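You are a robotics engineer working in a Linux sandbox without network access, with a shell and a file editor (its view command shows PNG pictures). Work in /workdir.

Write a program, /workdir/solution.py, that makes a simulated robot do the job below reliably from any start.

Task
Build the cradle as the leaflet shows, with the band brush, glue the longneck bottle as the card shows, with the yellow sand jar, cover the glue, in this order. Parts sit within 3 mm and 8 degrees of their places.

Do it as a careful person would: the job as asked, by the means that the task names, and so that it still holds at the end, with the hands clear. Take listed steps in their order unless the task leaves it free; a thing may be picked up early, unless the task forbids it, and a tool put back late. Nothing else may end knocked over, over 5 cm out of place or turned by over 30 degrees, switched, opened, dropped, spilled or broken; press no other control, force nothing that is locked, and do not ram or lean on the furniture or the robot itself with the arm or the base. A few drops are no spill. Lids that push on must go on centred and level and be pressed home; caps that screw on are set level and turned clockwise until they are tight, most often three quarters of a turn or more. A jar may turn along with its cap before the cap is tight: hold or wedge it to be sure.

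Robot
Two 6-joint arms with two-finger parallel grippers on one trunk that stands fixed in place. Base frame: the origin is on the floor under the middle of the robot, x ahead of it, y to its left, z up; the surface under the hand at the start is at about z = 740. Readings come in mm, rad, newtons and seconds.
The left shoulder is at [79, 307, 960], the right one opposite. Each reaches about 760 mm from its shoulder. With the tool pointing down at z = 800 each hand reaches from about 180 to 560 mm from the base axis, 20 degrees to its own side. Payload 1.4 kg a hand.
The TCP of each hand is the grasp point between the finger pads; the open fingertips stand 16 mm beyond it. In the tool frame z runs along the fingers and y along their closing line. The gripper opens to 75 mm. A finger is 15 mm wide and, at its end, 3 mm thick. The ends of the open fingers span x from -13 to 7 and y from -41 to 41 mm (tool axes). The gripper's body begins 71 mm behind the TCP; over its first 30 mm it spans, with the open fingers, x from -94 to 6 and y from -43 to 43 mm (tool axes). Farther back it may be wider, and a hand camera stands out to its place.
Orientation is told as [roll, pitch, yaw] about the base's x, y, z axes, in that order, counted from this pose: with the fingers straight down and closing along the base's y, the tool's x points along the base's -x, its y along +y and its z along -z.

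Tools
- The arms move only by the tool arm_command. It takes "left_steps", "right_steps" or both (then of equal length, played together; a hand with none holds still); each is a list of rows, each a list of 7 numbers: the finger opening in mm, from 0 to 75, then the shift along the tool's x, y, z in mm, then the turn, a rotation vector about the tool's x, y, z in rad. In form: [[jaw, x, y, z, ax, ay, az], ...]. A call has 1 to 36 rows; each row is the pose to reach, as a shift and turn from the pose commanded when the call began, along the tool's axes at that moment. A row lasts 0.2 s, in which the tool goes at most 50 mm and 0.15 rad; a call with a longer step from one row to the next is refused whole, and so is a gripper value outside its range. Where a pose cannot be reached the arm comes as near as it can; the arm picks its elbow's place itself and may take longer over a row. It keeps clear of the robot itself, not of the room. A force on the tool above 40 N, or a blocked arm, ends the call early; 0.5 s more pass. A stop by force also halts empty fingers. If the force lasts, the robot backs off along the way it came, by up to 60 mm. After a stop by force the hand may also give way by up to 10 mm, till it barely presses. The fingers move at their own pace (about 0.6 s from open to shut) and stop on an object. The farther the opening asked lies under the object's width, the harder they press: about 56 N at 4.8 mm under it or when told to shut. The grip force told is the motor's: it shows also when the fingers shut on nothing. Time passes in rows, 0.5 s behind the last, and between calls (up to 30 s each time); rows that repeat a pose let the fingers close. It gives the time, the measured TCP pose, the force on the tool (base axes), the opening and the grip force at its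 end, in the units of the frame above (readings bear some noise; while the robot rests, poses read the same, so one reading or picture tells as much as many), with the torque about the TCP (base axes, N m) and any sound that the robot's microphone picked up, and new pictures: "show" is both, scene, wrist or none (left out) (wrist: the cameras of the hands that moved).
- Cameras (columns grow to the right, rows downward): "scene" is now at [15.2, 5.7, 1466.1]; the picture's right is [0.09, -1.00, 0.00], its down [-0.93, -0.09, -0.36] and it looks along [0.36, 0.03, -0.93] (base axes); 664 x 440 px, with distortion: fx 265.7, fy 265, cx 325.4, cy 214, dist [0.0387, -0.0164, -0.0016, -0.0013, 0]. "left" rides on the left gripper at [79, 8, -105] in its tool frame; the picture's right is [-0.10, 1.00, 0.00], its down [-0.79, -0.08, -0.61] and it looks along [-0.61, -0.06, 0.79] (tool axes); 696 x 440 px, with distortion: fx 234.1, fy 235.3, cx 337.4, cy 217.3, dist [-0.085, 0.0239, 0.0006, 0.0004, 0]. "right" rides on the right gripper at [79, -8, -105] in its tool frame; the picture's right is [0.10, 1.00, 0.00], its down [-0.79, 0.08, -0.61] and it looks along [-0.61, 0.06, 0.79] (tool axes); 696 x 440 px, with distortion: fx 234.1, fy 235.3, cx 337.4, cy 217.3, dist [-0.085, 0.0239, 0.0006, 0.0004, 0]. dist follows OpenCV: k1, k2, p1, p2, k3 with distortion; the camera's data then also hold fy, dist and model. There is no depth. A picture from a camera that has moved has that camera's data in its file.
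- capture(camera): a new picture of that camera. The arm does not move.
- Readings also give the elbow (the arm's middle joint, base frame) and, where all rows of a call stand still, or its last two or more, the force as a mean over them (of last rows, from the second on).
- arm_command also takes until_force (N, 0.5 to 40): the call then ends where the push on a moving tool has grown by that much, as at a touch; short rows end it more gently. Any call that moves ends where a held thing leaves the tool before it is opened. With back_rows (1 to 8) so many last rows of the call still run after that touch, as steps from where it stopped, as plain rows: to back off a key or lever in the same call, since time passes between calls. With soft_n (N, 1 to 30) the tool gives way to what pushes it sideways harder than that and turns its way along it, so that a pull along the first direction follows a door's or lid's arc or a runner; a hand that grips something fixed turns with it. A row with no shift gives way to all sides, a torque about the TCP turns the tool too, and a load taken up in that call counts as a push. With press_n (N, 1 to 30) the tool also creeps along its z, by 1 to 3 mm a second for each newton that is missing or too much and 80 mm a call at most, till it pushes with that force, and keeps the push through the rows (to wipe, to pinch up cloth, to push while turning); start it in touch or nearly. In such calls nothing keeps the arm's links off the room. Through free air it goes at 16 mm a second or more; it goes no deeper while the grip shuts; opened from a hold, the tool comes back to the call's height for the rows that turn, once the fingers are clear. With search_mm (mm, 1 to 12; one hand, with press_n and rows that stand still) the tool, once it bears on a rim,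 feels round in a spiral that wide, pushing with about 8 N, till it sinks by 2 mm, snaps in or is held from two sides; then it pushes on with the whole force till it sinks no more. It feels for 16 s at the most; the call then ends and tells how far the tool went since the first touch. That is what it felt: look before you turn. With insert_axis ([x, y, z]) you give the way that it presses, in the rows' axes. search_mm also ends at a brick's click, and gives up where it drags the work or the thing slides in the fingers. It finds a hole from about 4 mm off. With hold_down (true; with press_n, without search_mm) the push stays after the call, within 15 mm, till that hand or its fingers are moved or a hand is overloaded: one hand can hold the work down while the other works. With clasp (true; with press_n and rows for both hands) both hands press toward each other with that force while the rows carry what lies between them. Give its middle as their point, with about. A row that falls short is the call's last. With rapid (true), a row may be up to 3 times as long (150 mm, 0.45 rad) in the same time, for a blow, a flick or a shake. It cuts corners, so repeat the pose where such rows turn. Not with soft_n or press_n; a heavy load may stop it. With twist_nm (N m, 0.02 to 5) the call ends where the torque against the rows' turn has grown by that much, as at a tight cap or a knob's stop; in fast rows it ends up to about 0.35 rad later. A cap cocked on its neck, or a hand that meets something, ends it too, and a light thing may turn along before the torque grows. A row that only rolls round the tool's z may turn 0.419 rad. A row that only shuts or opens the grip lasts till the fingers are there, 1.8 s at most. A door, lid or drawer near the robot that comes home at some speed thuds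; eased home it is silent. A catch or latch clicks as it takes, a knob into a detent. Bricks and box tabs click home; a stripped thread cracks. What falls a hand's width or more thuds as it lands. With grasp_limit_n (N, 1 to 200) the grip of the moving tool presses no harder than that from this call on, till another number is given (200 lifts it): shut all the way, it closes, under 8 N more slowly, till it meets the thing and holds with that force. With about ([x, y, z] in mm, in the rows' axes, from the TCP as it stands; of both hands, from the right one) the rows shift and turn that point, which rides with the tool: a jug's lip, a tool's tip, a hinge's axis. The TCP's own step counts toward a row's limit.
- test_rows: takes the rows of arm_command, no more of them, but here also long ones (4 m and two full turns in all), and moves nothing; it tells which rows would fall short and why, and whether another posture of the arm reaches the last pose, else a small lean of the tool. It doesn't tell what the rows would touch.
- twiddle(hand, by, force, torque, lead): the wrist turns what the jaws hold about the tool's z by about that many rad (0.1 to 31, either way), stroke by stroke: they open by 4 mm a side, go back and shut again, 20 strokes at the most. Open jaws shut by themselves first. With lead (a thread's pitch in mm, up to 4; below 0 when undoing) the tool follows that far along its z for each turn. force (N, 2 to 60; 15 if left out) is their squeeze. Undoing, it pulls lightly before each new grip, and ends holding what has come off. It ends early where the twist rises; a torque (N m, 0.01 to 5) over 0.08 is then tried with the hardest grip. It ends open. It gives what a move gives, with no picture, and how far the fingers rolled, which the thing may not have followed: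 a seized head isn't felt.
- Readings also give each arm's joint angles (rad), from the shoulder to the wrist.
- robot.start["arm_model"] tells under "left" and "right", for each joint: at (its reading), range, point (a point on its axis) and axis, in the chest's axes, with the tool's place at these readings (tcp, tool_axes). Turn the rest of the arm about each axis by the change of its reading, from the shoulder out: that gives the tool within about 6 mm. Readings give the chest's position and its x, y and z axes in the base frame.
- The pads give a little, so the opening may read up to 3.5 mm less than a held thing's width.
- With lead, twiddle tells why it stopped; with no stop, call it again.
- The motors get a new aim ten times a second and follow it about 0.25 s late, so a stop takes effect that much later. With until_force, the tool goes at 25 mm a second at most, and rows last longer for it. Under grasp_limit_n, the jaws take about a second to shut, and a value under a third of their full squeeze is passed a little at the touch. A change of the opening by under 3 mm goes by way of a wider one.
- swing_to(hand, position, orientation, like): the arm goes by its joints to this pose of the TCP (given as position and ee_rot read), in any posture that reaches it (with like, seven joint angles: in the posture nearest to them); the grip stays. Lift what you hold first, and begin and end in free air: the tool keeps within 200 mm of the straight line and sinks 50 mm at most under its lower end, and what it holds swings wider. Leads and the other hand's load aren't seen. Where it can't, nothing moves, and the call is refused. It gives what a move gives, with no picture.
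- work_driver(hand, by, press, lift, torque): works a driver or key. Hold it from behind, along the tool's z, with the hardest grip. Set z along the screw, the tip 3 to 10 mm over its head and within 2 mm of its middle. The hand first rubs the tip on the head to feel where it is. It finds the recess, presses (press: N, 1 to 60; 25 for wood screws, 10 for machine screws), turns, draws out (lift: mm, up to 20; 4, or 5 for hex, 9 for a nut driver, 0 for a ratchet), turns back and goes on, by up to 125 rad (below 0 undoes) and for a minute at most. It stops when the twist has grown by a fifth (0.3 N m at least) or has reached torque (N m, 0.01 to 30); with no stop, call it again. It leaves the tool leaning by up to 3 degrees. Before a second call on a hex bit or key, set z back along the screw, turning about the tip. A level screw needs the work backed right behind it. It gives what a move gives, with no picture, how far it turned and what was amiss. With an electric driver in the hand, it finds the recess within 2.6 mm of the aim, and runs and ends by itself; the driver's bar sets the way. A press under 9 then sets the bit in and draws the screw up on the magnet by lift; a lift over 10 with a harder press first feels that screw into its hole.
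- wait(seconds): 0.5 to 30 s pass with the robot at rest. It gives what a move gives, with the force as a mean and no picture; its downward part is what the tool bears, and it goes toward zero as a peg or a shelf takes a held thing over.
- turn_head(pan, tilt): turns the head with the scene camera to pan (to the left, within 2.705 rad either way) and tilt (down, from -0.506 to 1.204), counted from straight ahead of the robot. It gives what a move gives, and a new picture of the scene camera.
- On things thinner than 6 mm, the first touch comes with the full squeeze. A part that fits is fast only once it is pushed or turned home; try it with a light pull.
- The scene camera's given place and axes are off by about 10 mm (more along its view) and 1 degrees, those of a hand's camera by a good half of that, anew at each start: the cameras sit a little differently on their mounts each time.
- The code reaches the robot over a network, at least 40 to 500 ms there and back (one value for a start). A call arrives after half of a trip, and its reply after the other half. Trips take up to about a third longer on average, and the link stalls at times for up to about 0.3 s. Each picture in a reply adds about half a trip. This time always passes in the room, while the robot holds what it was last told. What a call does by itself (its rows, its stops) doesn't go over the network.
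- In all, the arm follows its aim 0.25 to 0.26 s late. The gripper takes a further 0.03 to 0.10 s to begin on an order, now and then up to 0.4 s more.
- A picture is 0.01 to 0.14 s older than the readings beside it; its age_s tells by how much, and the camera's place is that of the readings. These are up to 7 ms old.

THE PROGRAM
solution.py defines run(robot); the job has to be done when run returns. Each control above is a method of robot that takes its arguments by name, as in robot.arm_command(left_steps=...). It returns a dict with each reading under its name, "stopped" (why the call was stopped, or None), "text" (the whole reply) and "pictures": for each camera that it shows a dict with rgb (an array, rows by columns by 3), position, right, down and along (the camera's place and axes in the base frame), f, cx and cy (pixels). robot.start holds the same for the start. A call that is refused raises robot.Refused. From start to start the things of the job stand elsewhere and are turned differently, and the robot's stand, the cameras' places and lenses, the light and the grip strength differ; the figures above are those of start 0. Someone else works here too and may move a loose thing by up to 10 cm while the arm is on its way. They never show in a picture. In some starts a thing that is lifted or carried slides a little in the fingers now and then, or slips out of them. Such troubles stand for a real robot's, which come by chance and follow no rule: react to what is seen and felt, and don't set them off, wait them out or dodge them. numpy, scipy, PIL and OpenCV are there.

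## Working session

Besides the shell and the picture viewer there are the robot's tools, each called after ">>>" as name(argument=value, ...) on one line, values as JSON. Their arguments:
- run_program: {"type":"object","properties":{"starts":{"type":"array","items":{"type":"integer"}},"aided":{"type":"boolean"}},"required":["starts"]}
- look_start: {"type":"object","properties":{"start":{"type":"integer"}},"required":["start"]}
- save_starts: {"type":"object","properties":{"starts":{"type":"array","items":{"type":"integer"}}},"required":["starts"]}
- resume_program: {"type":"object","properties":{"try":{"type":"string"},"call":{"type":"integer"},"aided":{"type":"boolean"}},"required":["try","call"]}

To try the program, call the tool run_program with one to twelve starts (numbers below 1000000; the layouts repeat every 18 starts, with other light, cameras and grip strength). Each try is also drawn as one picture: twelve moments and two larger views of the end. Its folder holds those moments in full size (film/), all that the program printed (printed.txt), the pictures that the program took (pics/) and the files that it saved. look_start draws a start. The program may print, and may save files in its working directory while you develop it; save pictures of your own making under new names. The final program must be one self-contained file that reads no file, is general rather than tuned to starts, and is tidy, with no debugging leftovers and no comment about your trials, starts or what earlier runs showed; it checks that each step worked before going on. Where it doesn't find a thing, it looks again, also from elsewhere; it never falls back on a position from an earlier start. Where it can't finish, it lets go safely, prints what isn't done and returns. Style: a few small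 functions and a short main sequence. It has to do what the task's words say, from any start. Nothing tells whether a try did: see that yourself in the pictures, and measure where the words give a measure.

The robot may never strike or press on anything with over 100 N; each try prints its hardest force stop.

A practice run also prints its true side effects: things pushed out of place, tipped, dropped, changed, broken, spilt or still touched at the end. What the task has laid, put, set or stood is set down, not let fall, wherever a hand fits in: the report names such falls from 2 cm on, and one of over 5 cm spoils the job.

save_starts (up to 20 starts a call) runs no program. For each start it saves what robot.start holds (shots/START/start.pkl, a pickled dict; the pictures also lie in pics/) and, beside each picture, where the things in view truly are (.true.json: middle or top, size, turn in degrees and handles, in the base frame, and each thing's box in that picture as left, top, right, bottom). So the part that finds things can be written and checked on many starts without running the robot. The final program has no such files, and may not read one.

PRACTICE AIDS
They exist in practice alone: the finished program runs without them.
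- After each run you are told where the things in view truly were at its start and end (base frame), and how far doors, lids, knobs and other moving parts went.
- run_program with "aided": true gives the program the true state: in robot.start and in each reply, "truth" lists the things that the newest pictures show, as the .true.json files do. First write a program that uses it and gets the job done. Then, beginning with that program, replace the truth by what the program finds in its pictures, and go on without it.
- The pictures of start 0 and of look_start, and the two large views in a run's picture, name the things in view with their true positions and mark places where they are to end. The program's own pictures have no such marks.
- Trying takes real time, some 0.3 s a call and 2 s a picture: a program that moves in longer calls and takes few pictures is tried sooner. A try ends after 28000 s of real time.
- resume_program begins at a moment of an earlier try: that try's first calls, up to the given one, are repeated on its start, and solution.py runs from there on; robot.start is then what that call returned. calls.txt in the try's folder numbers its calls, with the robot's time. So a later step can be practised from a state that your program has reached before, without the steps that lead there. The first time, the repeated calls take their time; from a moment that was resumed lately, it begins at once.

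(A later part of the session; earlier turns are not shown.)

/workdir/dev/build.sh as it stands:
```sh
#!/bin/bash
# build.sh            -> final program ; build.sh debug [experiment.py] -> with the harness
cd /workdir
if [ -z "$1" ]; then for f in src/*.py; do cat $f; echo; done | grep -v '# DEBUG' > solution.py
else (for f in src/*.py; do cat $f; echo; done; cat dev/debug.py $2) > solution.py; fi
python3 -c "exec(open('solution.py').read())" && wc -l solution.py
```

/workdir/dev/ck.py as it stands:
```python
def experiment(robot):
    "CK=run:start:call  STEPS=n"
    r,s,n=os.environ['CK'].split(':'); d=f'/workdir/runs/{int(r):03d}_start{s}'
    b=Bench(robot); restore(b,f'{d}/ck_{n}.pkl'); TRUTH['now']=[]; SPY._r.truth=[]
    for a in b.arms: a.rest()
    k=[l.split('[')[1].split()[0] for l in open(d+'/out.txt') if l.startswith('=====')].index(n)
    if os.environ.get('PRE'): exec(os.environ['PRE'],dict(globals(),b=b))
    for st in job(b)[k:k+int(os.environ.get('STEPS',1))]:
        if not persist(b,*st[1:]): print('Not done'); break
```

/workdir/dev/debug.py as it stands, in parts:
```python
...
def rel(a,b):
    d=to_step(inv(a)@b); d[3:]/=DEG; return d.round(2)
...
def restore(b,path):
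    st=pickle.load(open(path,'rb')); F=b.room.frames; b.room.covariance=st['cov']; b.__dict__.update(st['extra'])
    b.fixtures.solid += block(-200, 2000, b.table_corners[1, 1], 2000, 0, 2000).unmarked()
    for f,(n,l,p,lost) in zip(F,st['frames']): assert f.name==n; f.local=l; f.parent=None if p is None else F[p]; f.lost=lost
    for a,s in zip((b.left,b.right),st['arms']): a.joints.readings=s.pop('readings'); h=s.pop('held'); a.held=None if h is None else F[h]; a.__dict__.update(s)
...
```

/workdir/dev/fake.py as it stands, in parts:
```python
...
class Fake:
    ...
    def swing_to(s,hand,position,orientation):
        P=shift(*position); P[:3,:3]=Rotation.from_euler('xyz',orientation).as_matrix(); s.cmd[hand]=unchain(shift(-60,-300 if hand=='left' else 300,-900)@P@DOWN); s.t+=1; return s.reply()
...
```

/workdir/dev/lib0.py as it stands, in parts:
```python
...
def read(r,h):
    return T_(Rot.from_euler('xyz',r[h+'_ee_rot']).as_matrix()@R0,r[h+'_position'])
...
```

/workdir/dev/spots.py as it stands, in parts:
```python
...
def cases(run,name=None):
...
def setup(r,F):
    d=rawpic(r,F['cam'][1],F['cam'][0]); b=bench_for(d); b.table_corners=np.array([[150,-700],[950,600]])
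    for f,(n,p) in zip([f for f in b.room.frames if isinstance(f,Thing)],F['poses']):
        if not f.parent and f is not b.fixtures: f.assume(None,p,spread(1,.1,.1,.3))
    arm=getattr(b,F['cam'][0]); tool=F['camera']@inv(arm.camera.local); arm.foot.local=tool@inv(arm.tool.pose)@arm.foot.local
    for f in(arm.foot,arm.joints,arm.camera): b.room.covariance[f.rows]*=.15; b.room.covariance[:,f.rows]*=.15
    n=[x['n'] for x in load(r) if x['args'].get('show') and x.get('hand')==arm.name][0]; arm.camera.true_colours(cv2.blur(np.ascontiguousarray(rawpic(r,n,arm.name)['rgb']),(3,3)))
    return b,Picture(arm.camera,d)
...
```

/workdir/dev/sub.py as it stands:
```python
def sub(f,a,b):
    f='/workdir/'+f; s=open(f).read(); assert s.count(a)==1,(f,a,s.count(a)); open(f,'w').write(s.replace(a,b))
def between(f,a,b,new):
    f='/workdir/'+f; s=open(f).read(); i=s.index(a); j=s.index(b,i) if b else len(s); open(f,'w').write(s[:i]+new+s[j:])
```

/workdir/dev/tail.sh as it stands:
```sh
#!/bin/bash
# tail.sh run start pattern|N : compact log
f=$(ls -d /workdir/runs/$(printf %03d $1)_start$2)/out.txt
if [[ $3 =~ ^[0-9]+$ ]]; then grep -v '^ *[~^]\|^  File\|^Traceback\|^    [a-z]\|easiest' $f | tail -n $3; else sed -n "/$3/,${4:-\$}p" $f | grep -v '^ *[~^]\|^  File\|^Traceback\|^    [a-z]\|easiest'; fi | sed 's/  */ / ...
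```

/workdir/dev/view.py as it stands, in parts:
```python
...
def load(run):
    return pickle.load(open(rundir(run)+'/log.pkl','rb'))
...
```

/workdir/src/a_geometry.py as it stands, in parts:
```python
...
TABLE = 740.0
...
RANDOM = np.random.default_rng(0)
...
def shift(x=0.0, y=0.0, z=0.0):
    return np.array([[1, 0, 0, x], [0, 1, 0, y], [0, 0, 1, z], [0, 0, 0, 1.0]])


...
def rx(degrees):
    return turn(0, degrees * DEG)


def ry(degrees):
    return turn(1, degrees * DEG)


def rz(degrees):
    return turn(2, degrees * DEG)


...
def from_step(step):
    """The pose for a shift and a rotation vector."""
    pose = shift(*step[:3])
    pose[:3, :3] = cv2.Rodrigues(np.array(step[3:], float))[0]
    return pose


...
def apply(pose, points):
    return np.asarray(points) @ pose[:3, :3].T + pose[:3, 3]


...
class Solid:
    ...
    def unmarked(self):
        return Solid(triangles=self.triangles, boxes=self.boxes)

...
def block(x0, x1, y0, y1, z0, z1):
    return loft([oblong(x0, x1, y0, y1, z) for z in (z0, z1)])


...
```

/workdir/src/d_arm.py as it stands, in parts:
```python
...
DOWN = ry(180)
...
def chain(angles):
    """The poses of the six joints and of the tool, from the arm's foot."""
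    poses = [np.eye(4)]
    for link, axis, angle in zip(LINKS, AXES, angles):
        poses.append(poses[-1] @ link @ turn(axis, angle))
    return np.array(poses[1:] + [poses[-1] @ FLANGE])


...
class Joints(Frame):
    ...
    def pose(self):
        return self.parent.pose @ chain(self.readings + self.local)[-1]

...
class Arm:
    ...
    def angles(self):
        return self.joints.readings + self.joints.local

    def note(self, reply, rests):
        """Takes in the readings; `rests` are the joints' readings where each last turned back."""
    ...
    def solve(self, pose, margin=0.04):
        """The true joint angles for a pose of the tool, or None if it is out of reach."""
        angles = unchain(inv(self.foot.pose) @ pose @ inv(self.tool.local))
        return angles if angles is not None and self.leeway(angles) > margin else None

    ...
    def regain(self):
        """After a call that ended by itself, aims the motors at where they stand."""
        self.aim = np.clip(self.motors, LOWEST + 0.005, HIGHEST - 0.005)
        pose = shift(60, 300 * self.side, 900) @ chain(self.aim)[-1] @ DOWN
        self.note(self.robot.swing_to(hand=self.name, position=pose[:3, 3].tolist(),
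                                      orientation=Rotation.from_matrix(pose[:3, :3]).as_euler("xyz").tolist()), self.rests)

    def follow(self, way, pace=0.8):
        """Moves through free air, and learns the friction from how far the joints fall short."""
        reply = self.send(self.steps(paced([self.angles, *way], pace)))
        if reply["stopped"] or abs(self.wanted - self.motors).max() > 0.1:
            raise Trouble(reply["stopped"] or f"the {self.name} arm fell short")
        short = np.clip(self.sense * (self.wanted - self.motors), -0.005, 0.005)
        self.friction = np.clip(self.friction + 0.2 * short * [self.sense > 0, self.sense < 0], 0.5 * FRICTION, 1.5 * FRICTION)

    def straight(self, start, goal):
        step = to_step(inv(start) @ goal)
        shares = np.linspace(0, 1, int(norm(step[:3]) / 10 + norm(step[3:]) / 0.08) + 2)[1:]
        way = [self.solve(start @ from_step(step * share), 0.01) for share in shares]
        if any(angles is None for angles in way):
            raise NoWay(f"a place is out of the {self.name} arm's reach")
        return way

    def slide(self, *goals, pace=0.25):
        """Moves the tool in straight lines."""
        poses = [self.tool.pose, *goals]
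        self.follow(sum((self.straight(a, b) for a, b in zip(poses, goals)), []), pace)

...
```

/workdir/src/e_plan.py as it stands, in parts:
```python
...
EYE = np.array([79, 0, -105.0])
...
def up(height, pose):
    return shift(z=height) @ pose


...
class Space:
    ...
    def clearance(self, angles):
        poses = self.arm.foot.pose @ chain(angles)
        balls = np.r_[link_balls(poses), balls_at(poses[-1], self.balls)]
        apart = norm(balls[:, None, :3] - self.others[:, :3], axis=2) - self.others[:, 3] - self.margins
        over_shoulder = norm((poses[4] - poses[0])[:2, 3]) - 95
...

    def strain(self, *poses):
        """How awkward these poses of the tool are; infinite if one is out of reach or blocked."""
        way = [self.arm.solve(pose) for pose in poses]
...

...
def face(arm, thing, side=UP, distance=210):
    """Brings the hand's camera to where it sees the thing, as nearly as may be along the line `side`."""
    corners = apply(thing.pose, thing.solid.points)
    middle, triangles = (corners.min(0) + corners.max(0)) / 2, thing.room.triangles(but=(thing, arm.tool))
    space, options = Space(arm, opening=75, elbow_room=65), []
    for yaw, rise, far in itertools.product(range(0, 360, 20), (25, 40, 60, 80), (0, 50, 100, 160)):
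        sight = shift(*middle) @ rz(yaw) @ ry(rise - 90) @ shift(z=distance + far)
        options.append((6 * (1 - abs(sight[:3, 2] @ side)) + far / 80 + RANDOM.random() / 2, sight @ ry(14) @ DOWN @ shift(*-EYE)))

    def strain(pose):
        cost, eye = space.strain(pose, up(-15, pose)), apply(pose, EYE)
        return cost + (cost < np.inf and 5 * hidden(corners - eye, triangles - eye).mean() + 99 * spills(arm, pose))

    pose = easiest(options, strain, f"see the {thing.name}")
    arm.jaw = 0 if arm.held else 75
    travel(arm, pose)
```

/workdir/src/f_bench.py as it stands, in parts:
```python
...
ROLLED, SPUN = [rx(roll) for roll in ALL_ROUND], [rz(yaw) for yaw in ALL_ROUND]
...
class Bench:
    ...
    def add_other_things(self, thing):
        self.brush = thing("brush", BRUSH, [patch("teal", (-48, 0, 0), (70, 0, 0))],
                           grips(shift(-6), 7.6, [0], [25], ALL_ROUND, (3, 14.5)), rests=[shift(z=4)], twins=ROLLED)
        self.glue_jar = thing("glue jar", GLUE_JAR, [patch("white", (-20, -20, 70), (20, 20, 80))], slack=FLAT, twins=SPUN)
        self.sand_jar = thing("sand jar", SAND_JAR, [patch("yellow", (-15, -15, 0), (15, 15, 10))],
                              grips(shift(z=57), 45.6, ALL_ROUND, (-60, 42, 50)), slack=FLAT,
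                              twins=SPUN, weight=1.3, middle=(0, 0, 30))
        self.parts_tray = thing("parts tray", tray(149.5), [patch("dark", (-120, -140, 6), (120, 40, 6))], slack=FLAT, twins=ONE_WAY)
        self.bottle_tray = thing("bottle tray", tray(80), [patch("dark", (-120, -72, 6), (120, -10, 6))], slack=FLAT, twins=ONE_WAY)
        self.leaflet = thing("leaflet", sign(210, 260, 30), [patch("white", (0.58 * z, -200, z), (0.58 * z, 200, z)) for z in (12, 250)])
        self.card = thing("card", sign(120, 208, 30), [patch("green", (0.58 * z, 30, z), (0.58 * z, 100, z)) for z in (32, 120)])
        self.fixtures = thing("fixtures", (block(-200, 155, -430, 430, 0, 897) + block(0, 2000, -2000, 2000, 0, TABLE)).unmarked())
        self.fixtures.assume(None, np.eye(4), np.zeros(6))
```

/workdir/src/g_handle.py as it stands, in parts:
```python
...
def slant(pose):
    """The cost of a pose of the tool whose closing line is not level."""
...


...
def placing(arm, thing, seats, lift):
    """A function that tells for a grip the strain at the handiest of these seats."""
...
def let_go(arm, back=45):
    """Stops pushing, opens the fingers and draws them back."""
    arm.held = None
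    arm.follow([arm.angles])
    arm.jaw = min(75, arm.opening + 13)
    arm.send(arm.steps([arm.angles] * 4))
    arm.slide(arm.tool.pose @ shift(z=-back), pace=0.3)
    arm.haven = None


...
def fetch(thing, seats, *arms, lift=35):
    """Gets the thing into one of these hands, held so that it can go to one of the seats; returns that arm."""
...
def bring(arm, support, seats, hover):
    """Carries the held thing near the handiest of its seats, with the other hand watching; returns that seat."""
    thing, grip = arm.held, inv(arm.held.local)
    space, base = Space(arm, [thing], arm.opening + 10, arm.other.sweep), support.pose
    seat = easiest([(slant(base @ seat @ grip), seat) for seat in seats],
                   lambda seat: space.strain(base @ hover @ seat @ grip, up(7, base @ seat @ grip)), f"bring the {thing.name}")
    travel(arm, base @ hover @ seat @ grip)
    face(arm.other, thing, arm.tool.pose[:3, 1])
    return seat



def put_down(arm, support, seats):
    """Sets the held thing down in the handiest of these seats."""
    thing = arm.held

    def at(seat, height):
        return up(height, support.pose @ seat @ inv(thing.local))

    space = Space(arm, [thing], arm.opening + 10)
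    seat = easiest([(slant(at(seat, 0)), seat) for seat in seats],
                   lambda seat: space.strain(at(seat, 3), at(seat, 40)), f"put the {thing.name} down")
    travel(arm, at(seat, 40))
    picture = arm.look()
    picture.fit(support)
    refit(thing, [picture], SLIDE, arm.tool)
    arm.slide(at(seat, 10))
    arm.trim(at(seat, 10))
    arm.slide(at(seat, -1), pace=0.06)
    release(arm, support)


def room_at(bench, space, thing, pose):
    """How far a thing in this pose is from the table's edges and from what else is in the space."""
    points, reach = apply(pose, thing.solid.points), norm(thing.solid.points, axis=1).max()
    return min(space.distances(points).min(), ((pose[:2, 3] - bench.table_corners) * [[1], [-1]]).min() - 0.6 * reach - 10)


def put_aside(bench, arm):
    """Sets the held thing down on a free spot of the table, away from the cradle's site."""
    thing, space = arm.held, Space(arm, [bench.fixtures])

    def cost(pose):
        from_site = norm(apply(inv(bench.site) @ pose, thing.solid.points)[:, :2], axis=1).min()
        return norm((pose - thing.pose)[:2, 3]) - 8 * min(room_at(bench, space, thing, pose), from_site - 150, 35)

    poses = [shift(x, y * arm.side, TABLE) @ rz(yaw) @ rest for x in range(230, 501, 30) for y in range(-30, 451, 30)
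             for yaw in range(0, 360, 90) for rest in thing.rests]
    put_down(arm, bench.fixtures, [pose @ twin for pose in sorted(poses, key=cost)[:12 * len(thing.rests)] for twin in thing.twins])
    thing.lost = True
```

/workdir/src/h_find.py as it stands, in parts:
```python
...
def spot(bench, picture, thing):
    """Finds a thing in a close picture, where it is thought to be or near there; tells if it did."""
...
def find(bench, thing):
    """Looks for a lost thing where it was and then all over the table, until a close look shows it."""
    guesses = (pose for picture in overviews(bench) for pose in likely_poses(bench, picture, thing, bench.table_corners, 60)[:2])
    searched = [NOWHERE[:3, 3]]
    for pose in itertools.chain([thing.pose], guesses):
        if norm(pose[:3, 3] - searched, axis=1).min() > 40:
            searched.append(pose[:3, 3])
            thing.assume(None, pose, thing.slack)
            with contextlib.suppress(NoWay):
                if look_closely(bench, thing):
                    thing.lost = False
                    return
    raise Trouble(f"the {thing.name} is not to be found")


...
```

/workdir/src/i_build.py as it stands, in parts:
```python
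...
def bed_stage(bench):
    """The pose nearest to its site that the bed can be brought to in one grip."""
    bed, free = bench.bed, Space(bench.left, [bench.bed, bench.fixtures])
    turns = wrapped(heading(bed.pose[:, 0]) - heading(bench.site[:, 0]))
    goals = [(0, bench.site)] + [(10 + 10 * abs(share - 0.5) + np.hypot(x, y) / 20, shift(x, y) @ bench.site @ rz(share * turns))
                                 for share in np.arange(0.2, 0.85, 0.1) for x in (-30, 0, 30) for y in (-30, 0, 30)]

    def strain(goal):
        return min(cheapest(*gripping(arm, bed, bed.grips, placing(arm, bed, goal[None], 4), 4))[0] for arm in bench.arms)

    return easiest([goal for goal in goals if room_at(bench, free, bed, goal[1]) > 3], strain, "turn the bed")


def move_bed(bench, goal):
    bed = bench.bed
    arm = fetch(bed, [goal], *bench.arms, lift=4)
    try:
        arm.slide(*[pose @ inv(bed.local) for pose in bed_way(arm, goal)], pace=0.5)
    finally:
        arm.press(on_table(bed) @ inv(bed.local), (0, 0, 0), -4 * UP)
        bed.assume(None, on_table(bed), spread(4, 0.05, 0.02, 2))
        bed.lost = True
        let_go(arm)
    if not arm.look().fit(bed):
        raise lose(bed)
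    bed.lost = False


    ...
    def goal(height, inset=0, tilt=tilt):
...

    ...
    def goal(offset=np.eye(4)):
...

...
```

```bash
cd /workdir; cat > tmp/q.py <<'E'
exec(open('dev/lib.py').read())
np.set_printoptions(precision=3)
for x in load('30:137'):
    if 39<=x['n']<=45 and 'motors' in x: print(x['n'],x['caller'][-3:],x['motors'],x['wanted'])
for x in load('30:135'):
    if 822<=x['n']<=834: print(x['n'],x['call'],x.get('hand'),x.get('caller',[''])[-3:],x.get('motors'),x.get('aims',[0])[-1],[k[:30] for k in x if 'reach' in k or 'stopped in' in k])
E
python3 tmp/q.py | sed 's/  */ /g'; dev/tail.sh 30 135 'nothing moved' '/get_clear/' | head -3 | cut -c1-400
```

```text
39 ['grasp', 'grip', 'rest'] [ 0.744 1.129 -0.604 -0.929 -0.323 -0.684] [ 0.743 1.13 -0.604 -0.927 -0.329 -0.683]
40 ['take', 'slide', 'follow'] [ 0.742 1.126 -0.609 -0.92 -0.324 -0.684] [ 0.743 1.122 -0.61 -0.917 -0.325 -0.683]
42 ['move_bed', 'slide', 'follow'] [ 0.616 1.237 -0.854 -0.17 0.485 2.005] [ 0.62 1.235 -0.843 -0.172 0.483 2.006]
43 ['set_bed', 'move_bed', 'press'] [ 0.616 1.262 -0.883 -0.15 0.478 2.009] [ 0.617 1.257 -0.87 -0.168 0.483 2.004]
44 ['move_bed', 'let_go', 'follow'] [ 0.613 1.262 -0.885 -0.149 0.478 2.009] [ 0.611 1.261 -0.881 -0.151 0.479 2.008]
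45 ['set_bed', 'move_bed', 'let_go'] [ 0.613 1.262 -0.885 -0.156 0.482 2.011] [ 0.611 1.261 -0.883 -0.15 0.479 2.008]
822 arm_command None [''] None 0 ['right hand out of reach, appro']
823 swing_to None [''] None 0 []
824 swing_to left ['persist', 'set_crank', 'press_crank'] [-0.426 0.817 -0.22 -0.59 0.002 -1.56 ] [-0.44 0.815 -0.207 -0.605 -0.071 -1.548] []
825 arm_command None [''] None 0 ['right hand out of reach, appro']
827 arm_command right ['persist', 'get_clear', 'rest'] [ 0.675 0.75 -0.093 -0.864 0.103 0.483] [ 0.692 0.752 -0.113 -1.022 0.145 0.484] []
828 arm_command right ['get_clear', 'let_go', 'follow'] [ 0.67 0.75 -0.091 -0.852 0.096 0.485] [ 0.672 0.749 -0.094 -0.865 0.103 0.484] []
829 arm_command right ['persist', 'get_clear', 'let_go'] [ 0.668 0.75 -0.084 -0.772 0.074 0.485] [ 0.672 0.749 -0.092 -0.853 0.097 0.484] []
830 arm_command right ['let_go', 'slide', 'follow'] [ 0.651 0.682 -0.157 -0.515 0.061 0.499] [ 0.652 0.632 -0.147 -0.632 0.096 0.51 ] []
831 arm_command right ['persist', 'get_clear', 'rest'] [ 0.651 0.682 -0.159 -0.513 0.061 0.499] [ 0.652 0.632 -0.147 -0.632 0.096 0.51 ] []
832 swing_to None [''] None 0 []
833 arm_command left ['persist', 'get_clear', 'rest'] [-0.428 0.815 -0.217 -0.597 -0.018 -1.557] [-0.428 0.817 -0.218 -0.592 -0.005 -1.559] []
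834 arm_command left ['get_clear', 'slide', 'follow'] [-0.37 0.827 -0.231 -0.583 -0.082 -1.627] [-0.334 0.853 -0.26 -0.559 0.011 -1.648] []
Trouble: it found no way there; nothing
 at ['set_crank:1615', 'press_crank:1594', 'send:2027', 'send:676', 'regain:686', 'g:2004', 'call:67', '_answer:53'] call 826
===== get_clear [826] cpu 190
```

```bash
cd /workdir; cat > tmp/ed.py <<'E'
exec(open('dev/sub.py').read())
f='src/d_arm.py'
between(f,'        self.note(self.robot.swing_to','    def follow','''        angles = Rotation.from_matrix(pose[:3, :3]).as_euler("xyz")
        with contextlib.suppress(self.robot.Refused):
            self.note(self.robot.swing_to(hand=self.name, position=pose[:3, 3].tolist(), orientation=angles.tolist()), self.rests)

''')
sub(f,'def straight(self, start, goal):','def straight(self, start, goal, margin=0.01):')
sub(f,'from_step(step * share), 0.01)','from_step(step * share), margin)')
sub(f,'def slide(self, *goals, pace=0.25):','def slide(self, *goals, pace=0.25, margin=0.01):')
sub(f,'self.straight(a, b) for','self.straight(a, b, margin) for')
sub('src/g_handle.py','shift(z=-back), pace=0.3)','shift(z=-back), pace=0.3, margin=-0.08)')
between('src/f_bench.py','        self.fixtures = thing',None,'''        self.fixtures = thing("fixtures", block(-200, 155, -430, 430, 0, 897).unmarked())
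        self.table = thing("table", block(0, 2000, -2000, 2000, 0, TABLE).unmarked())
        self.fixtures.local = self.table.local = np.eye(4)
''')
import re
for f in('g_handle','i_build','k_main'):
    s=open(f'src/{f}.py').read().replace('bench.fixtures','bench.table'); open(f'src/{f}.py','w').write(s)
sub('dev/debug.py',"b.room.covariance=st['cov']","b.room.covariance=np.pad(st['cov'],(0,6*len(F)-len(st['cov'])))")
sub('src/i_build.py','placing(arm, bed, goal[None], 4), 4))','placing(arm, bed, goal[None], 45), 45))')
sub('src/i_build.py','''    arm = fetch(bed, [goal], *bench.arms, lift=4)''','''    arm = fetch(bed, [goal], *bench.arms, lift=4)''')
E
python3 tmp/ed.py; cat > tmp/pm.py <<'E'
tb=sys.exc_info()[2]
while tb.tb_frame.f_code.co_name!='put_down': tb=tb.tb_next
v=tb.tb_frame.f_locals; arm=v['arm']; at=v['at']; S=v['seats']; sp=v['space']; print(arm.name,len(S),rel(np.eye(4),arm.held.local),{tuple(s[:2,3].astype(int).tolist()) for s in S})
R=[(round(sp.clearance(q),1),round(slant(at(s,0)),1)) for s in S if (q:=arm.solve(at(s,3))) is not None]; print(len(R),np.array(sorted(R)[-4:]).tolist())
sys.stdout.flush()
E
dev/build.sh debug dev/ck.py; export OMP_NUM_THREADS=1; for c in 129:604 142:198 135:843; do PRE='empty_hands(b)' STEPS=0 CK=30:$c python3 dev/fake.py 0 | tail -2 | head -1;  PM=tmp/pm.py PRE='persist(b,empty_hands)' STEPS=0 CK=30:$c python3 dev/fake.py 0 | tail -2; done
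```

```text
2125 solution.py
NoWay: found no way to put the crank down
left 60 [ -30.87   -0.29    4.77 -100.49   -1.18   -0.62] {(440, 210), (500, 210), (380, 210), (230, 180), (290, 210), (500, 180), (410, 210), (470, 210), (500, 360), (470, 180), (380, 240), (500, 150), (500, 240), (500, 330), (500, -30), (410, 240), (470, 240), (260, 210)}
12 [[-20.2, 1.9], [-18.5, 1.9], [-16.9, 1.9], [-16.9, 1.9]]
NoWay: found no way to put the roller down
left 864 [  0.25   0.24   1.14 179.99   0.31  -2.14] {(500, 120), (500, 30), (500, 0), (500, 90), (500, 150), (500, -30), (500, 60)}
180 [[-0.4, 0.0], [-0.4, 0.0], [-0.4, 0.0], [-0.4, 0.0]]
NoWay: found no way to put the crank down
left 60 [-30.53  -0.     3.81 113.48   0.16  -0.33] {(500, 210), (500, 270), (440, 270), (380, 270), (470, 270), (380, 240), (500, 240), (410, 270), (440, 240), (410, 240), (470, 240)}
5 [[-28.8, 4.6], [-28.8, 4.6], [-28.8, 4.6], [-28.8, 4.6]]
```

```bash
cd /workdir; cat > tmp/ed.py <<'E'
exec(open('dev/sub.py').read())
f='src/g_handle.py'
sub(f,'[(slant(at(seat, 0)), seat) for seat in seats]','[(slant(at(seat, 0)) + seat[2, 3] / 2, seat) for seat in seats]')
between(f,'    poses = [shift(x, y * arm.side, TABLE)',None,'''    poses = [shift(x, y * arm.side, TABLE) @ rz(yaw) @ rest for x in range(230, 501, 30) for y in range(-30, 451, 30)
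             for yaw in range(0, 360, 90) for rest in thing.rests[:2]]
    poses = [pose @ twin for pose in sorted(poses, key=cost)[:32] for twin in (ROLLED if thing is bench.crank else thing.twins)]
    put_down(arm, bench.table, [up(TABLE + gap - apply(pose, thing.solid.edges[:, 0])[:, 2].min(), pose) for pose in poses for gap in (0, 5)])
    thing.lost = True
''')
sub(f,'''    return seat



def put_down''','''    return seat


def put_down''')
E
python3 tmp/ed.py; cat > tmp/q.py <<'E'
exec(open('dev/spots.py').read())
truth_error=lambda th:''
P={}
for r,nm,F,T,l in cases(30,'crank'):
    if r in P or r[3:] not in('136','137','126','129'): continue
    b,p=setup(r,F)
    with contextlib.redirect_stdout(io.StringIO()): spot(b,p,b.crank)
    P[r]=b.crank.pose; print(r,b.crank.pose[:3].round(2).tolist())
pickle.dump(P,open('tmp/cranks.pkl','wb'))
E
export OMP_NUM_THREADS=1; python3 tmp/q.py; dev/build.sh debug dev/ck.py; for c in 129:604 142:198 135:843; do PRE='persist(b,empty_hands)' STEPS=0 CK=30:$c python3 dev/fake.py 0 | grep 'Trouble\|END\|Error' | head -2; done; for c in 129:326 135:434 136:528 137:397; do echo $c; PRE="P=pickle.load(open('../cranks.pkl','rb')); b.crank.local=P.get('30:${c%:*}',b.crank.local)" CK=30:$c python3 dev/fake.py 0 | grep 'Trouble\|END\|Error\|easiest [gphb]' | head -9 | tr '\n' ';' | sed 's/  *easiest//g'; echo; done
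```

```text
30:126 [[-0.95, 0.31, -0.04, 391.8], [-0.31, -0.94, 0.11, -289.51], [-0.01, 0.12, 0.99, 757.96]]
30:129 [[0.21, 0.9, -0.37, 305.27], [-0.98, 0.18, -0.12, -344.08], [-0.04, 0.39, 0.92, 752.53]]
30:136 [[0.06, -0.07, -1.0, 470.09], [0.73, 0.68, -0.0, -392.14], [0.68, -0.73, 0.09, 747.12]]
30:137 [[-0.8, -0.6, 0.03, 542.0], [0.6, -0.79, 0.14, -376.73], [-0.07, 0.13, 0.99, 760.3]]
2125 solution.py
END calls 13 t 25.549999999999997 cpu 3
END calls 11 t 20.650000000000002 cpu 2
END calls 10 t 18.3 cpu 2
129:326
 pick the crank up 17.82; grip the crank 2.82; grip the crank 2.82; hand the crank over 6.04; grip the crank 4.46; grip the crank 4.46; bring the crank 2.4; grip the bottle 2.79; grip the bottle 2.79;
135:434
 pick the crank up 27.88; grip the crank 12.88; grip the crank 12.89; hand the crank over 5.58; grip the crank 4.43; grip the crank 4.43; bring the crank 2.58;Trouble: found no way to see the crank; bring the crank 2.58;
136:528
 pick the crank up 17.27; grip the crank 2.27; grip the crank 2.27; hand the crank over 13.35; grip the crank 12.13; grip the crank 12.13; bring the crank 3.08; grip the bottle 2.79; grip the bottle 2.79;
137:397
 pick the crank up 20.3; grip the crank 5.3; grip the crank 5.3; hand the crank over 13.07; grip the crank 11.8; grip the crank 11.79; bring the crank 3.37; grip the bottle 2.79; grip the bottle 2.79;
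```

```bash
cd /workdir; cat > tmp/pm.py <<'E'
tb=sys.exc_info()[2]
while tb.tb_frame.f_code.co_name!='face': tb=tb.tb_next
v=tb.tb_frame.f_locals; arm=v['arm']; sp=v['space']; print(arm.name,b.left.angles,(b.left.foot.pose@chain(b.left.angles))[2:,:3,3].round(),b.left.camera.place)
R=[(round(sp.clearance(q)),round(c,1),apply(p,EYE).round().tolist()) for c,p in v['options'] if (q:=arm.solve(p)) is not None]; print(len(R),*sorted(R)[-6:],sep='\n')
sys.stdout.flush()
E
export OMP_NUM_THREADS=1; PM=tmp/pm.py CK=30:135:434 python3 dev/fake.py 0 | tail -13 | sed 's/np.float64//'
```

```text
Trouble: found no way to see the crank
right [-0.26  0.9  -0.36 -0.56  0.25  1.4 ] [[ 250.  244. 1128.]
 [ 484.  182. 1057.]
 [ 487.  182.  983.]
 [ 487.  182.  983.]
 [ 486.  182.  811.]] [440.11  92.04 889.02]
23
(-38, (2.9), [266.0, 117.0, 903.0])
(-38, (4.3), [172.0, 83.0, 950.0])
(-29, (7.7), [346.0, -48.0, 1031.0])
(-6, (6.7), [429.0, -132.0, 950.0])
(-6, (7.9), [320.0, -93.0, 950.0])
(5, (5.9), [231.0, -18.0, 950.0])
```

```bash
cd /workdir; cat > tmp/ed.py <<'E'
exec(open('dev/sub.py').read())
f='src/e_plan.py'
between(f,'    for yaw, rise, far in','    def strain(pose):','''    aims = [aim @ DOWN @ shift(*-EYE) for aim in (ry(14), ry(28), rz(35) @ ry(14), rz(-35) @ ry(14), rx(22) @ ry(14), rx(-22) @ ry(14))]
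    for yaw, rise, far in itertools.product(range(0, 360, 20), (25, 40, 60, 80), (0, 50, 100, 160, 230)):
        sight = shift(*middle) @ rz(yaw) @ ry(rise - 90) @ shift(z=distance + far)
        cost = 6 * (1 - abs(sight[:3, 2] @ side)) + far / 60 + RANDOM.random() / 2
        options += [(cost + (aim is not aims[0]), sight @ aim) for aim in aims]

''')
sub('src/g_handle.py','''    face(arm.other, thing, arm.tool.pose[:3, 1])
''','''    with contextlib.suppress(NoWay):
        face(arm.other, thing, arm.tool.pose[:3, 1])
''')
E
python3 tmp/ed.py; dev/build.sh debug dev/ck.py; export OMP_NUM_THREADS=1; CK=30:135:434 python3 dev/fake.py 0 | grep 'Trouble\|END\|Error\|easiest' | tr '\n' ';' | sed 's/  *easiest//g';echo;  STEPS=9 CK=30:128:50 python3 dev/fake.py 0 | grep 'Trouble\|END\|Error\|easiest see' | tr '\n' ';' | sed 's/  *easiest//g'; dev/tail.sh 30 137 '===== set_part roller .135' '/===== set_part pan/' | grep -v '^ fit' | head; dev/tail.sh 30 136 '===== set_part roller .288' '/===== set_part pan/' | grep -v '^ fit\|agreem' | cut -c1-150 | head -20
```

```text
2128 solution.py
 pick the crank up 27.88; grip the crank 12.88; come near the crank -31.75; grip the crank 12.89; hand the crank over 5.58; grip the crank 4.43; come near the crank -30.86; grip the crank 4.43; bring the crank 2.58; see the crank 8.77; grip the bottle 2.79; come near the bottle -32.0; grip the bottle 2.79;END calls 56 t 99.05000000000003 cpu 5;
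 see the cheek 8.15; see the cheek 5.7; see the roller 8.9; see the roller 6.54;Trouble: found no way to pick the pan up;Trouble: found no way to pick the pan up;Trouble: found no way to pick the pan up;Trouble: found no way to pick the pan up;Trouble: found no way to pick the pan up;Trouble: found no way to pick the pan up;END calls 138 t 240.89999999999972 cpu 12;===== set_part roller [135] cpu 75
 trim [2.07 -1.28 2.57 -0.33 -0.55 -0.15]
 down [3.17 -3.3 10.41 -0.63 -1 -0.22]
Trouble: the roller did not go home
 at ['set_part:1563'] call 165
 trim [1.01 2.79 -1.4 0.8 -0.01 -0.06]
 down [0.14 -0.68 1.2 -0.02 -0.06 0.24]
 sits [0.16 0.26 0.46 -0.34 -0.2 0.1 ]
===== set_part roller [192] cpu 85
 trim [0.16 -0.42 -0.41 -0.06 -0.15 -0.03]
===== set_part roller [288] cpu 438
 [301] arm_command {'stopped': 'stopped in row 10 (left hand): the held thing left the tool; the commanded pose is now the measured one', 'stopped in 
Trouble: stopped in row 10 (left hand): the held thing left the tool; the commanded pose is now the measured one
 at ['set_part:1559', 'bring:1179', 'travel:855', 'follow:693'] call 302
 spot roller 0.92 [390 396 756.] [6.3 -1.6 1.4]
 trim [-0.08 -1.11 -2.55 -0.55 -0.23 -0.1 ]
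 down [-1.25 0.11 0.12 -0.37 0.15 0.41]
Trouble: the roller is not where it should be
 at ['set_part:1569'] call 341
 spot roller 0.85 [386 -16 773.] [4.4 -1.1 2.8]
 trim [0.14 0.55 -1.23 -0.15 -0.6 -0.04]
 down [-0.92 0.55 1.14 0.03 -0.05 0.14]
 sits [-0.2 0.03 -0.09 -0.05 0.15 0.02]
===== set_part pan [377] cpu 459
```

```bash
cd /workdir && ls && wc -l src/*.py dev/*.py && cat dev/build.sh && cat dev/debug.py && cat dev/asm.py && cat dev/fakeall.sh && nproc
```

```text
dev
pics
runs
shots
solution.py
src
start0
tmp
   173 src/a_geometry.py
    60 src/b_shapes.py
   302 src/c_vision.py
   237 src/d_arm.py
   151 src/e_plan.py
   108 src/f_bench.py
   216 src/g_handle.py
   219 src/h_find.py
   198 src/i_build.py
   232 src/j_glue.py
   126 src/k_main.py
     2 dev/asm.py
    24 dev/bedmap.py
    80 dev/calib.py
     9 dev/ck.py
    86 dev/debug.py
    19 dev/e1.py
    18 dev/e10.py
    25 dev/e11.py
    24 dev/e12.py
    18 dev/e2.py
    38 dev/e3.py
    43 dev/e4.py
    11 dev/e5.py
    37 dev/e6.py
    63 dev/e7.py
    34 dev/e7lib.py
     8 dev/e8.py
    19 dev/e9.py
    48 dev/fake.py
    36 dev/fake_more.py
     5 dev/fits.py
    31 dev/ft.py
    14 dev/ft2.py
    38 dev/lib.py
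    78 dev/lib0.py
    21 dev/mc.py
     7 dev/s1.py
    16 dev/slips.py
    28 dev/spots.py
    15 dev/st.py
     4 dev/sub.py
    14 dev/sum.py
     7 dev/track.py
    60 dev/view.py
  3002 total
#!/bin/bash
# build.sh            -> final program ; build.sh debug [experiment.py] -> with the harness
cd /workdir
if [ -z "$1" ]; then for f in src/*.py; do cat $f; echo; done | grep -v '# DEBUG' > solution.py
else (for f in src/*.py; do cat $f; echo; done; cat dev/debug.py $2) > solution.py; fi
python3 -c "exec(open('solution.py').read())" && wc -l solution.py

# ======================================================= DEBUG
import pickle, os, time, sys, traceback
np.set_printoptions(suppress=True, linewidth=200, precision=2)
FITS={}; LOG=[]; NFIT=[0]; TRUTH={}
NAMES={'bed':'cradle bed','cheek':'roller cheek','roller':'rubber roller','end stop':'end stop','fork':'neck fork','pan':'catch pan','guard':'sand guard','bottle':'longneck bottle','crank':'crank cork','brush':'band brush','sand jar':'yellow sand jar','glue jar':'glue jar','parts tray':'cradle parts tray','bottle tray':'bottle and brush tray'}
CENTRE={'bed':(0,0,-8),'cheek':(0,0,21),'roller':(0,0,0),'end stop':(0,0,43),'fork':(0,0,34.5),'pan':(0,0,11),'guard':(0,0,48),'bottle':(114,0,0),'crank':(37,12,0),'brush':(0,0,0),'sand jar':(0,0,39),'glue jar':(0,0,47),'parts tray':(0,0,21),'bottle tray':(0,0,21)}
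class Spy:
    def __init__(s,robot): s._r=robot; s.start=robot.start; s.Refused=robot.Refused; s.n=0; s.t=robot.start.get('time_s',0); s.keep(robot.start,'start',{}); globals()['SPY']=s
    def keep(s,r,name,k):
        s.t=r.get('time_s',s.t)
        if r.get('truth'): TRUTH['now']=r['truth']
        LOG.append(dict({a:b for a,b in r.items() if a!='pictures'},call=name,args=k,n=s.n))
        extra={a:b for a,b in r.items() if not a.startswith(('left_','right_','chest','head','left joints','right joints')) and a not in('time_s','text','pictures','truth') and b}
        if extra and name!='start': print(f'   [{s.n} t={s.t:.0f}]',name,extra)
    def __getattr__(s,name):
        f=getattr(s._r,name)
        def g(**k):
            s.n+=1; r=f(**k); s.keep(r,name,k); return r
        return g
def truth_error(thing):
    if thing.name not in NAMES: return ''
    c=apply(thing.pose,CENTRE[thing.name]); T=[np.array(t['centre'])-c for t in TRUTH.get('now',[]) if t['name']==NAMES[thing.name]]
    return min(T,key=norm).round(1) if T else ''
def draw(pic,name,label=''):
    s=2; im=cv2.resize(np.ascontiguousarray(pic.rgb[:,:,::-1]),None,fx=s,fy=s,interpolation=cv2.INTER_CUBIC)
    if getattr(pic,'last',None):
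        for p,g,c in zip(*pic.last[:3]): cv2.circle(im,tuple(np.int32(((p+.5)*s-.5)*8)),7,(0,255,0) if c>.3 and abs(g)<1 else (255,0,255),-1,cv2.LINE_AA,3)
    if pic.camera.name=='camera': im=np.ascontiguousarray(im[::-1,::-1])
    cv2.imwrite(name,im,[cv2.IMWRITE_JPEG_QUALITY,88])
_fit=Picture.fit
def fit(self,*things,**k):
    t=time.process_time(); self.last=None; rel=inv(self.camera.pose)@things[0].pose
    r=_fit(self,*things,**k); NFIT[0]+=1
    d=to_step(inv(rel)@inv(self.camera.pose)@things[0].pose); d[3:]/=DEG
    print(f'  fit{NFIT[0]} [{SPY.n} t={SPY.t:.0f}]','+'.join(t.name for t in things[:2]),len(things),f'{self.last[3]:.2f}' if self.last else None,'' if r else 'FAIL','moved',d.round(1),'truth',truth_error(things[0]))
    FITS[NFIT[0]]=dict(call=SPY.n,cam=getattr(self,'who',None),camera=self.camera.pose,poses=[(f.name,f.pose) for f in self.room.frames if isinstance(f,Thing)])
    draw(self,f'fit{NFIT[0]:03d}.jpg'); return r
Picture.fit=fit
_send=Arm.send
def send(self,aims,beside=None,**k):
    m0=self.motors.copy(); r=_send(self,aims,beside,**k)
    LOG[-1].update(hand=self.name,aims=np.array(aims),before=m0,motors=self.motors.copy(),wanted=getattr(self,'wanted',None),sense=getattr(self,'sense',None),held=self.held and self.held.name,tool=self.tool.pose,caller=[f.name for f in traceback.extract_stack()[-6:-1]])
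    return r
Arm.send=send
def rel(a,b):
    d=to_step(inv(a)@b); d[3:]/=DEG; return d.round(2)
def checkpoint(b,name):
    F=b.room.frames
    st=dict(cov=b.room.covariance,frames=[(f.name,f.local,F.index(f.parent) if f.parent else None,getattr(f,'lost',False)) for f in F],arms=[dict({k:getattr(a,k) for k in('aim','jaw','friction','haven','sweep')},readings=a.joints.readings,held=F.index(a.held) if a.held else None) for a in (b.left,b.right)],extra={k:v for k,v in b.__dict__.items() if isinstance(v,(np.ndarray,float,int)) or k in("glued","sanded")})
    pickle.dump(st,open(f'ck_{name}.pkl','wb'))
def restore(b,path):
    st=pickle.load(open(path,'rb')); F=b.room.frames; b.room.covariance=np.pad(st['cov'],(0,6*len(F)-len(st['cov']))); b.__dict__.update(st['extra'])
    b.fixtures.solid += block(-200, 2000, b.table_corners[1, 1], 2000, 0, 2000).unmarked()
    for f,(n,l,p,lost) in zip(F,st['frames']): assert f.name==n; f.local=l; f.parent=None if p is None else F[p]; f.lost=lost
    for a,s in zip((b.left,b.right),st['arms']): a.joints.readings=s.pop('readings'); h=s.pop('held'); a.held=None if h is None else F[h]; a.__dict__.update(s)
_run=globals().get('run')
def run(robot):
    so=sys.stdout
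    if not globals().get('FAKE'): sys.stdout=open('out.txt','w',buffering=1)
    try: (globals().get('experiment') or _run)(Spy(robot))
    except Exception: traceback.print_exc(file=sys.stdout)
    finally: pickle.dump(FITS,open('fits.pkl','wb')); pickle.dump(LOG,open('log.pkl','wb')); print('END calls',SPY.n,'t',SPY.t,'cpu',round(time.process_time())); sys.stdout=so
def tr(*names): return [(t['name'][:9],t['centre'],t.get('yaw')) for t in TRUTH['now'] if any(n in t['name'] for n in names)]
def snap(arm,name):
    p=arm.look(); cv2.imwrite(name+'.png',p.rgb[::-1,::-1,::-1]); return p
_look=Arm.look
def look(self): p=_look(self); p.who=(self.name,SPY.n); return p
Arm.look=look
def truth_in_bed(b):
    T={t['name']:t for t in TRUTH.get('now',[])}; o=[]
    for n in ('longneck bottle','crank cork'):
        if n in T and 'cradle bed' in T: B=T['cradle bed']; o.append(((np.array(T[n]['centre'])-(*B['centre'][:2],809))@b.bed.pose[:3,:3]).round(1))
    return o
def view(b,y,r,d):
    R=b.right; bed=b.bed; R.jaw=20; sp=Space(R,opening=20)
    views=[(abs(dd-d)/20+abs(rr-r)/15+abs(wrapped(yy-y))/30,bed.pose@shift(44,0,53)@rz(yy)@ry(rr-90)@shift(z=dd)@ry(a)@DOWN@shift(*-EYE)) for yy in range(0,360,15) for rr in (30,40,50,60,70,80) for dd in (120,140,160,180,210) for a in (10,22)]
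    travel(R,easiest(views,sp.strain,'see')); print('eye',apply(inv(bed.pose),R.camera.place))

def troubled(b):
    print('   at',[f'{f.name}:{f.lineno}' for f in traceback.extract_tb(sys.exc_info()[2])[1:]],'call',SPY.n)
_persist=persist
def persist(b,step,*a):
    globals()['B']=b; print('=====',step.__name__,a[0].name if a else '',f'[{SPY.n} t={SPY.t:.0f}] cpu',round(time.process_time()))
    if not globals().get('FAKE'): checkpoint(b,str(SPY.n))
    return _persist(b,step,*a)
_job0=job
def job(b): return _job0(b)[:-3]+[('park',empty_hands)]
#!/bin/bash
cd /workdir; export OMP_NUM_THREADS=1 OPENBLAS_NUM_THREADS=1
echo "$@" | tr ' ' '\n' | xargs -P2 -I{} sh -c 'timeout 270 python3 dev/fake.py {} > tmp/f{}.txt 2>&1'
for n in "$@"; do echo "#$n" $(grep -h '   site\|^Trouble\|Not done\|Error\|^END' tmp/f$n.txt | cut -c1-70 | uniq -c | sed 's/^ *1 //' | head -7 | tr '\n' '|'); done
2
```

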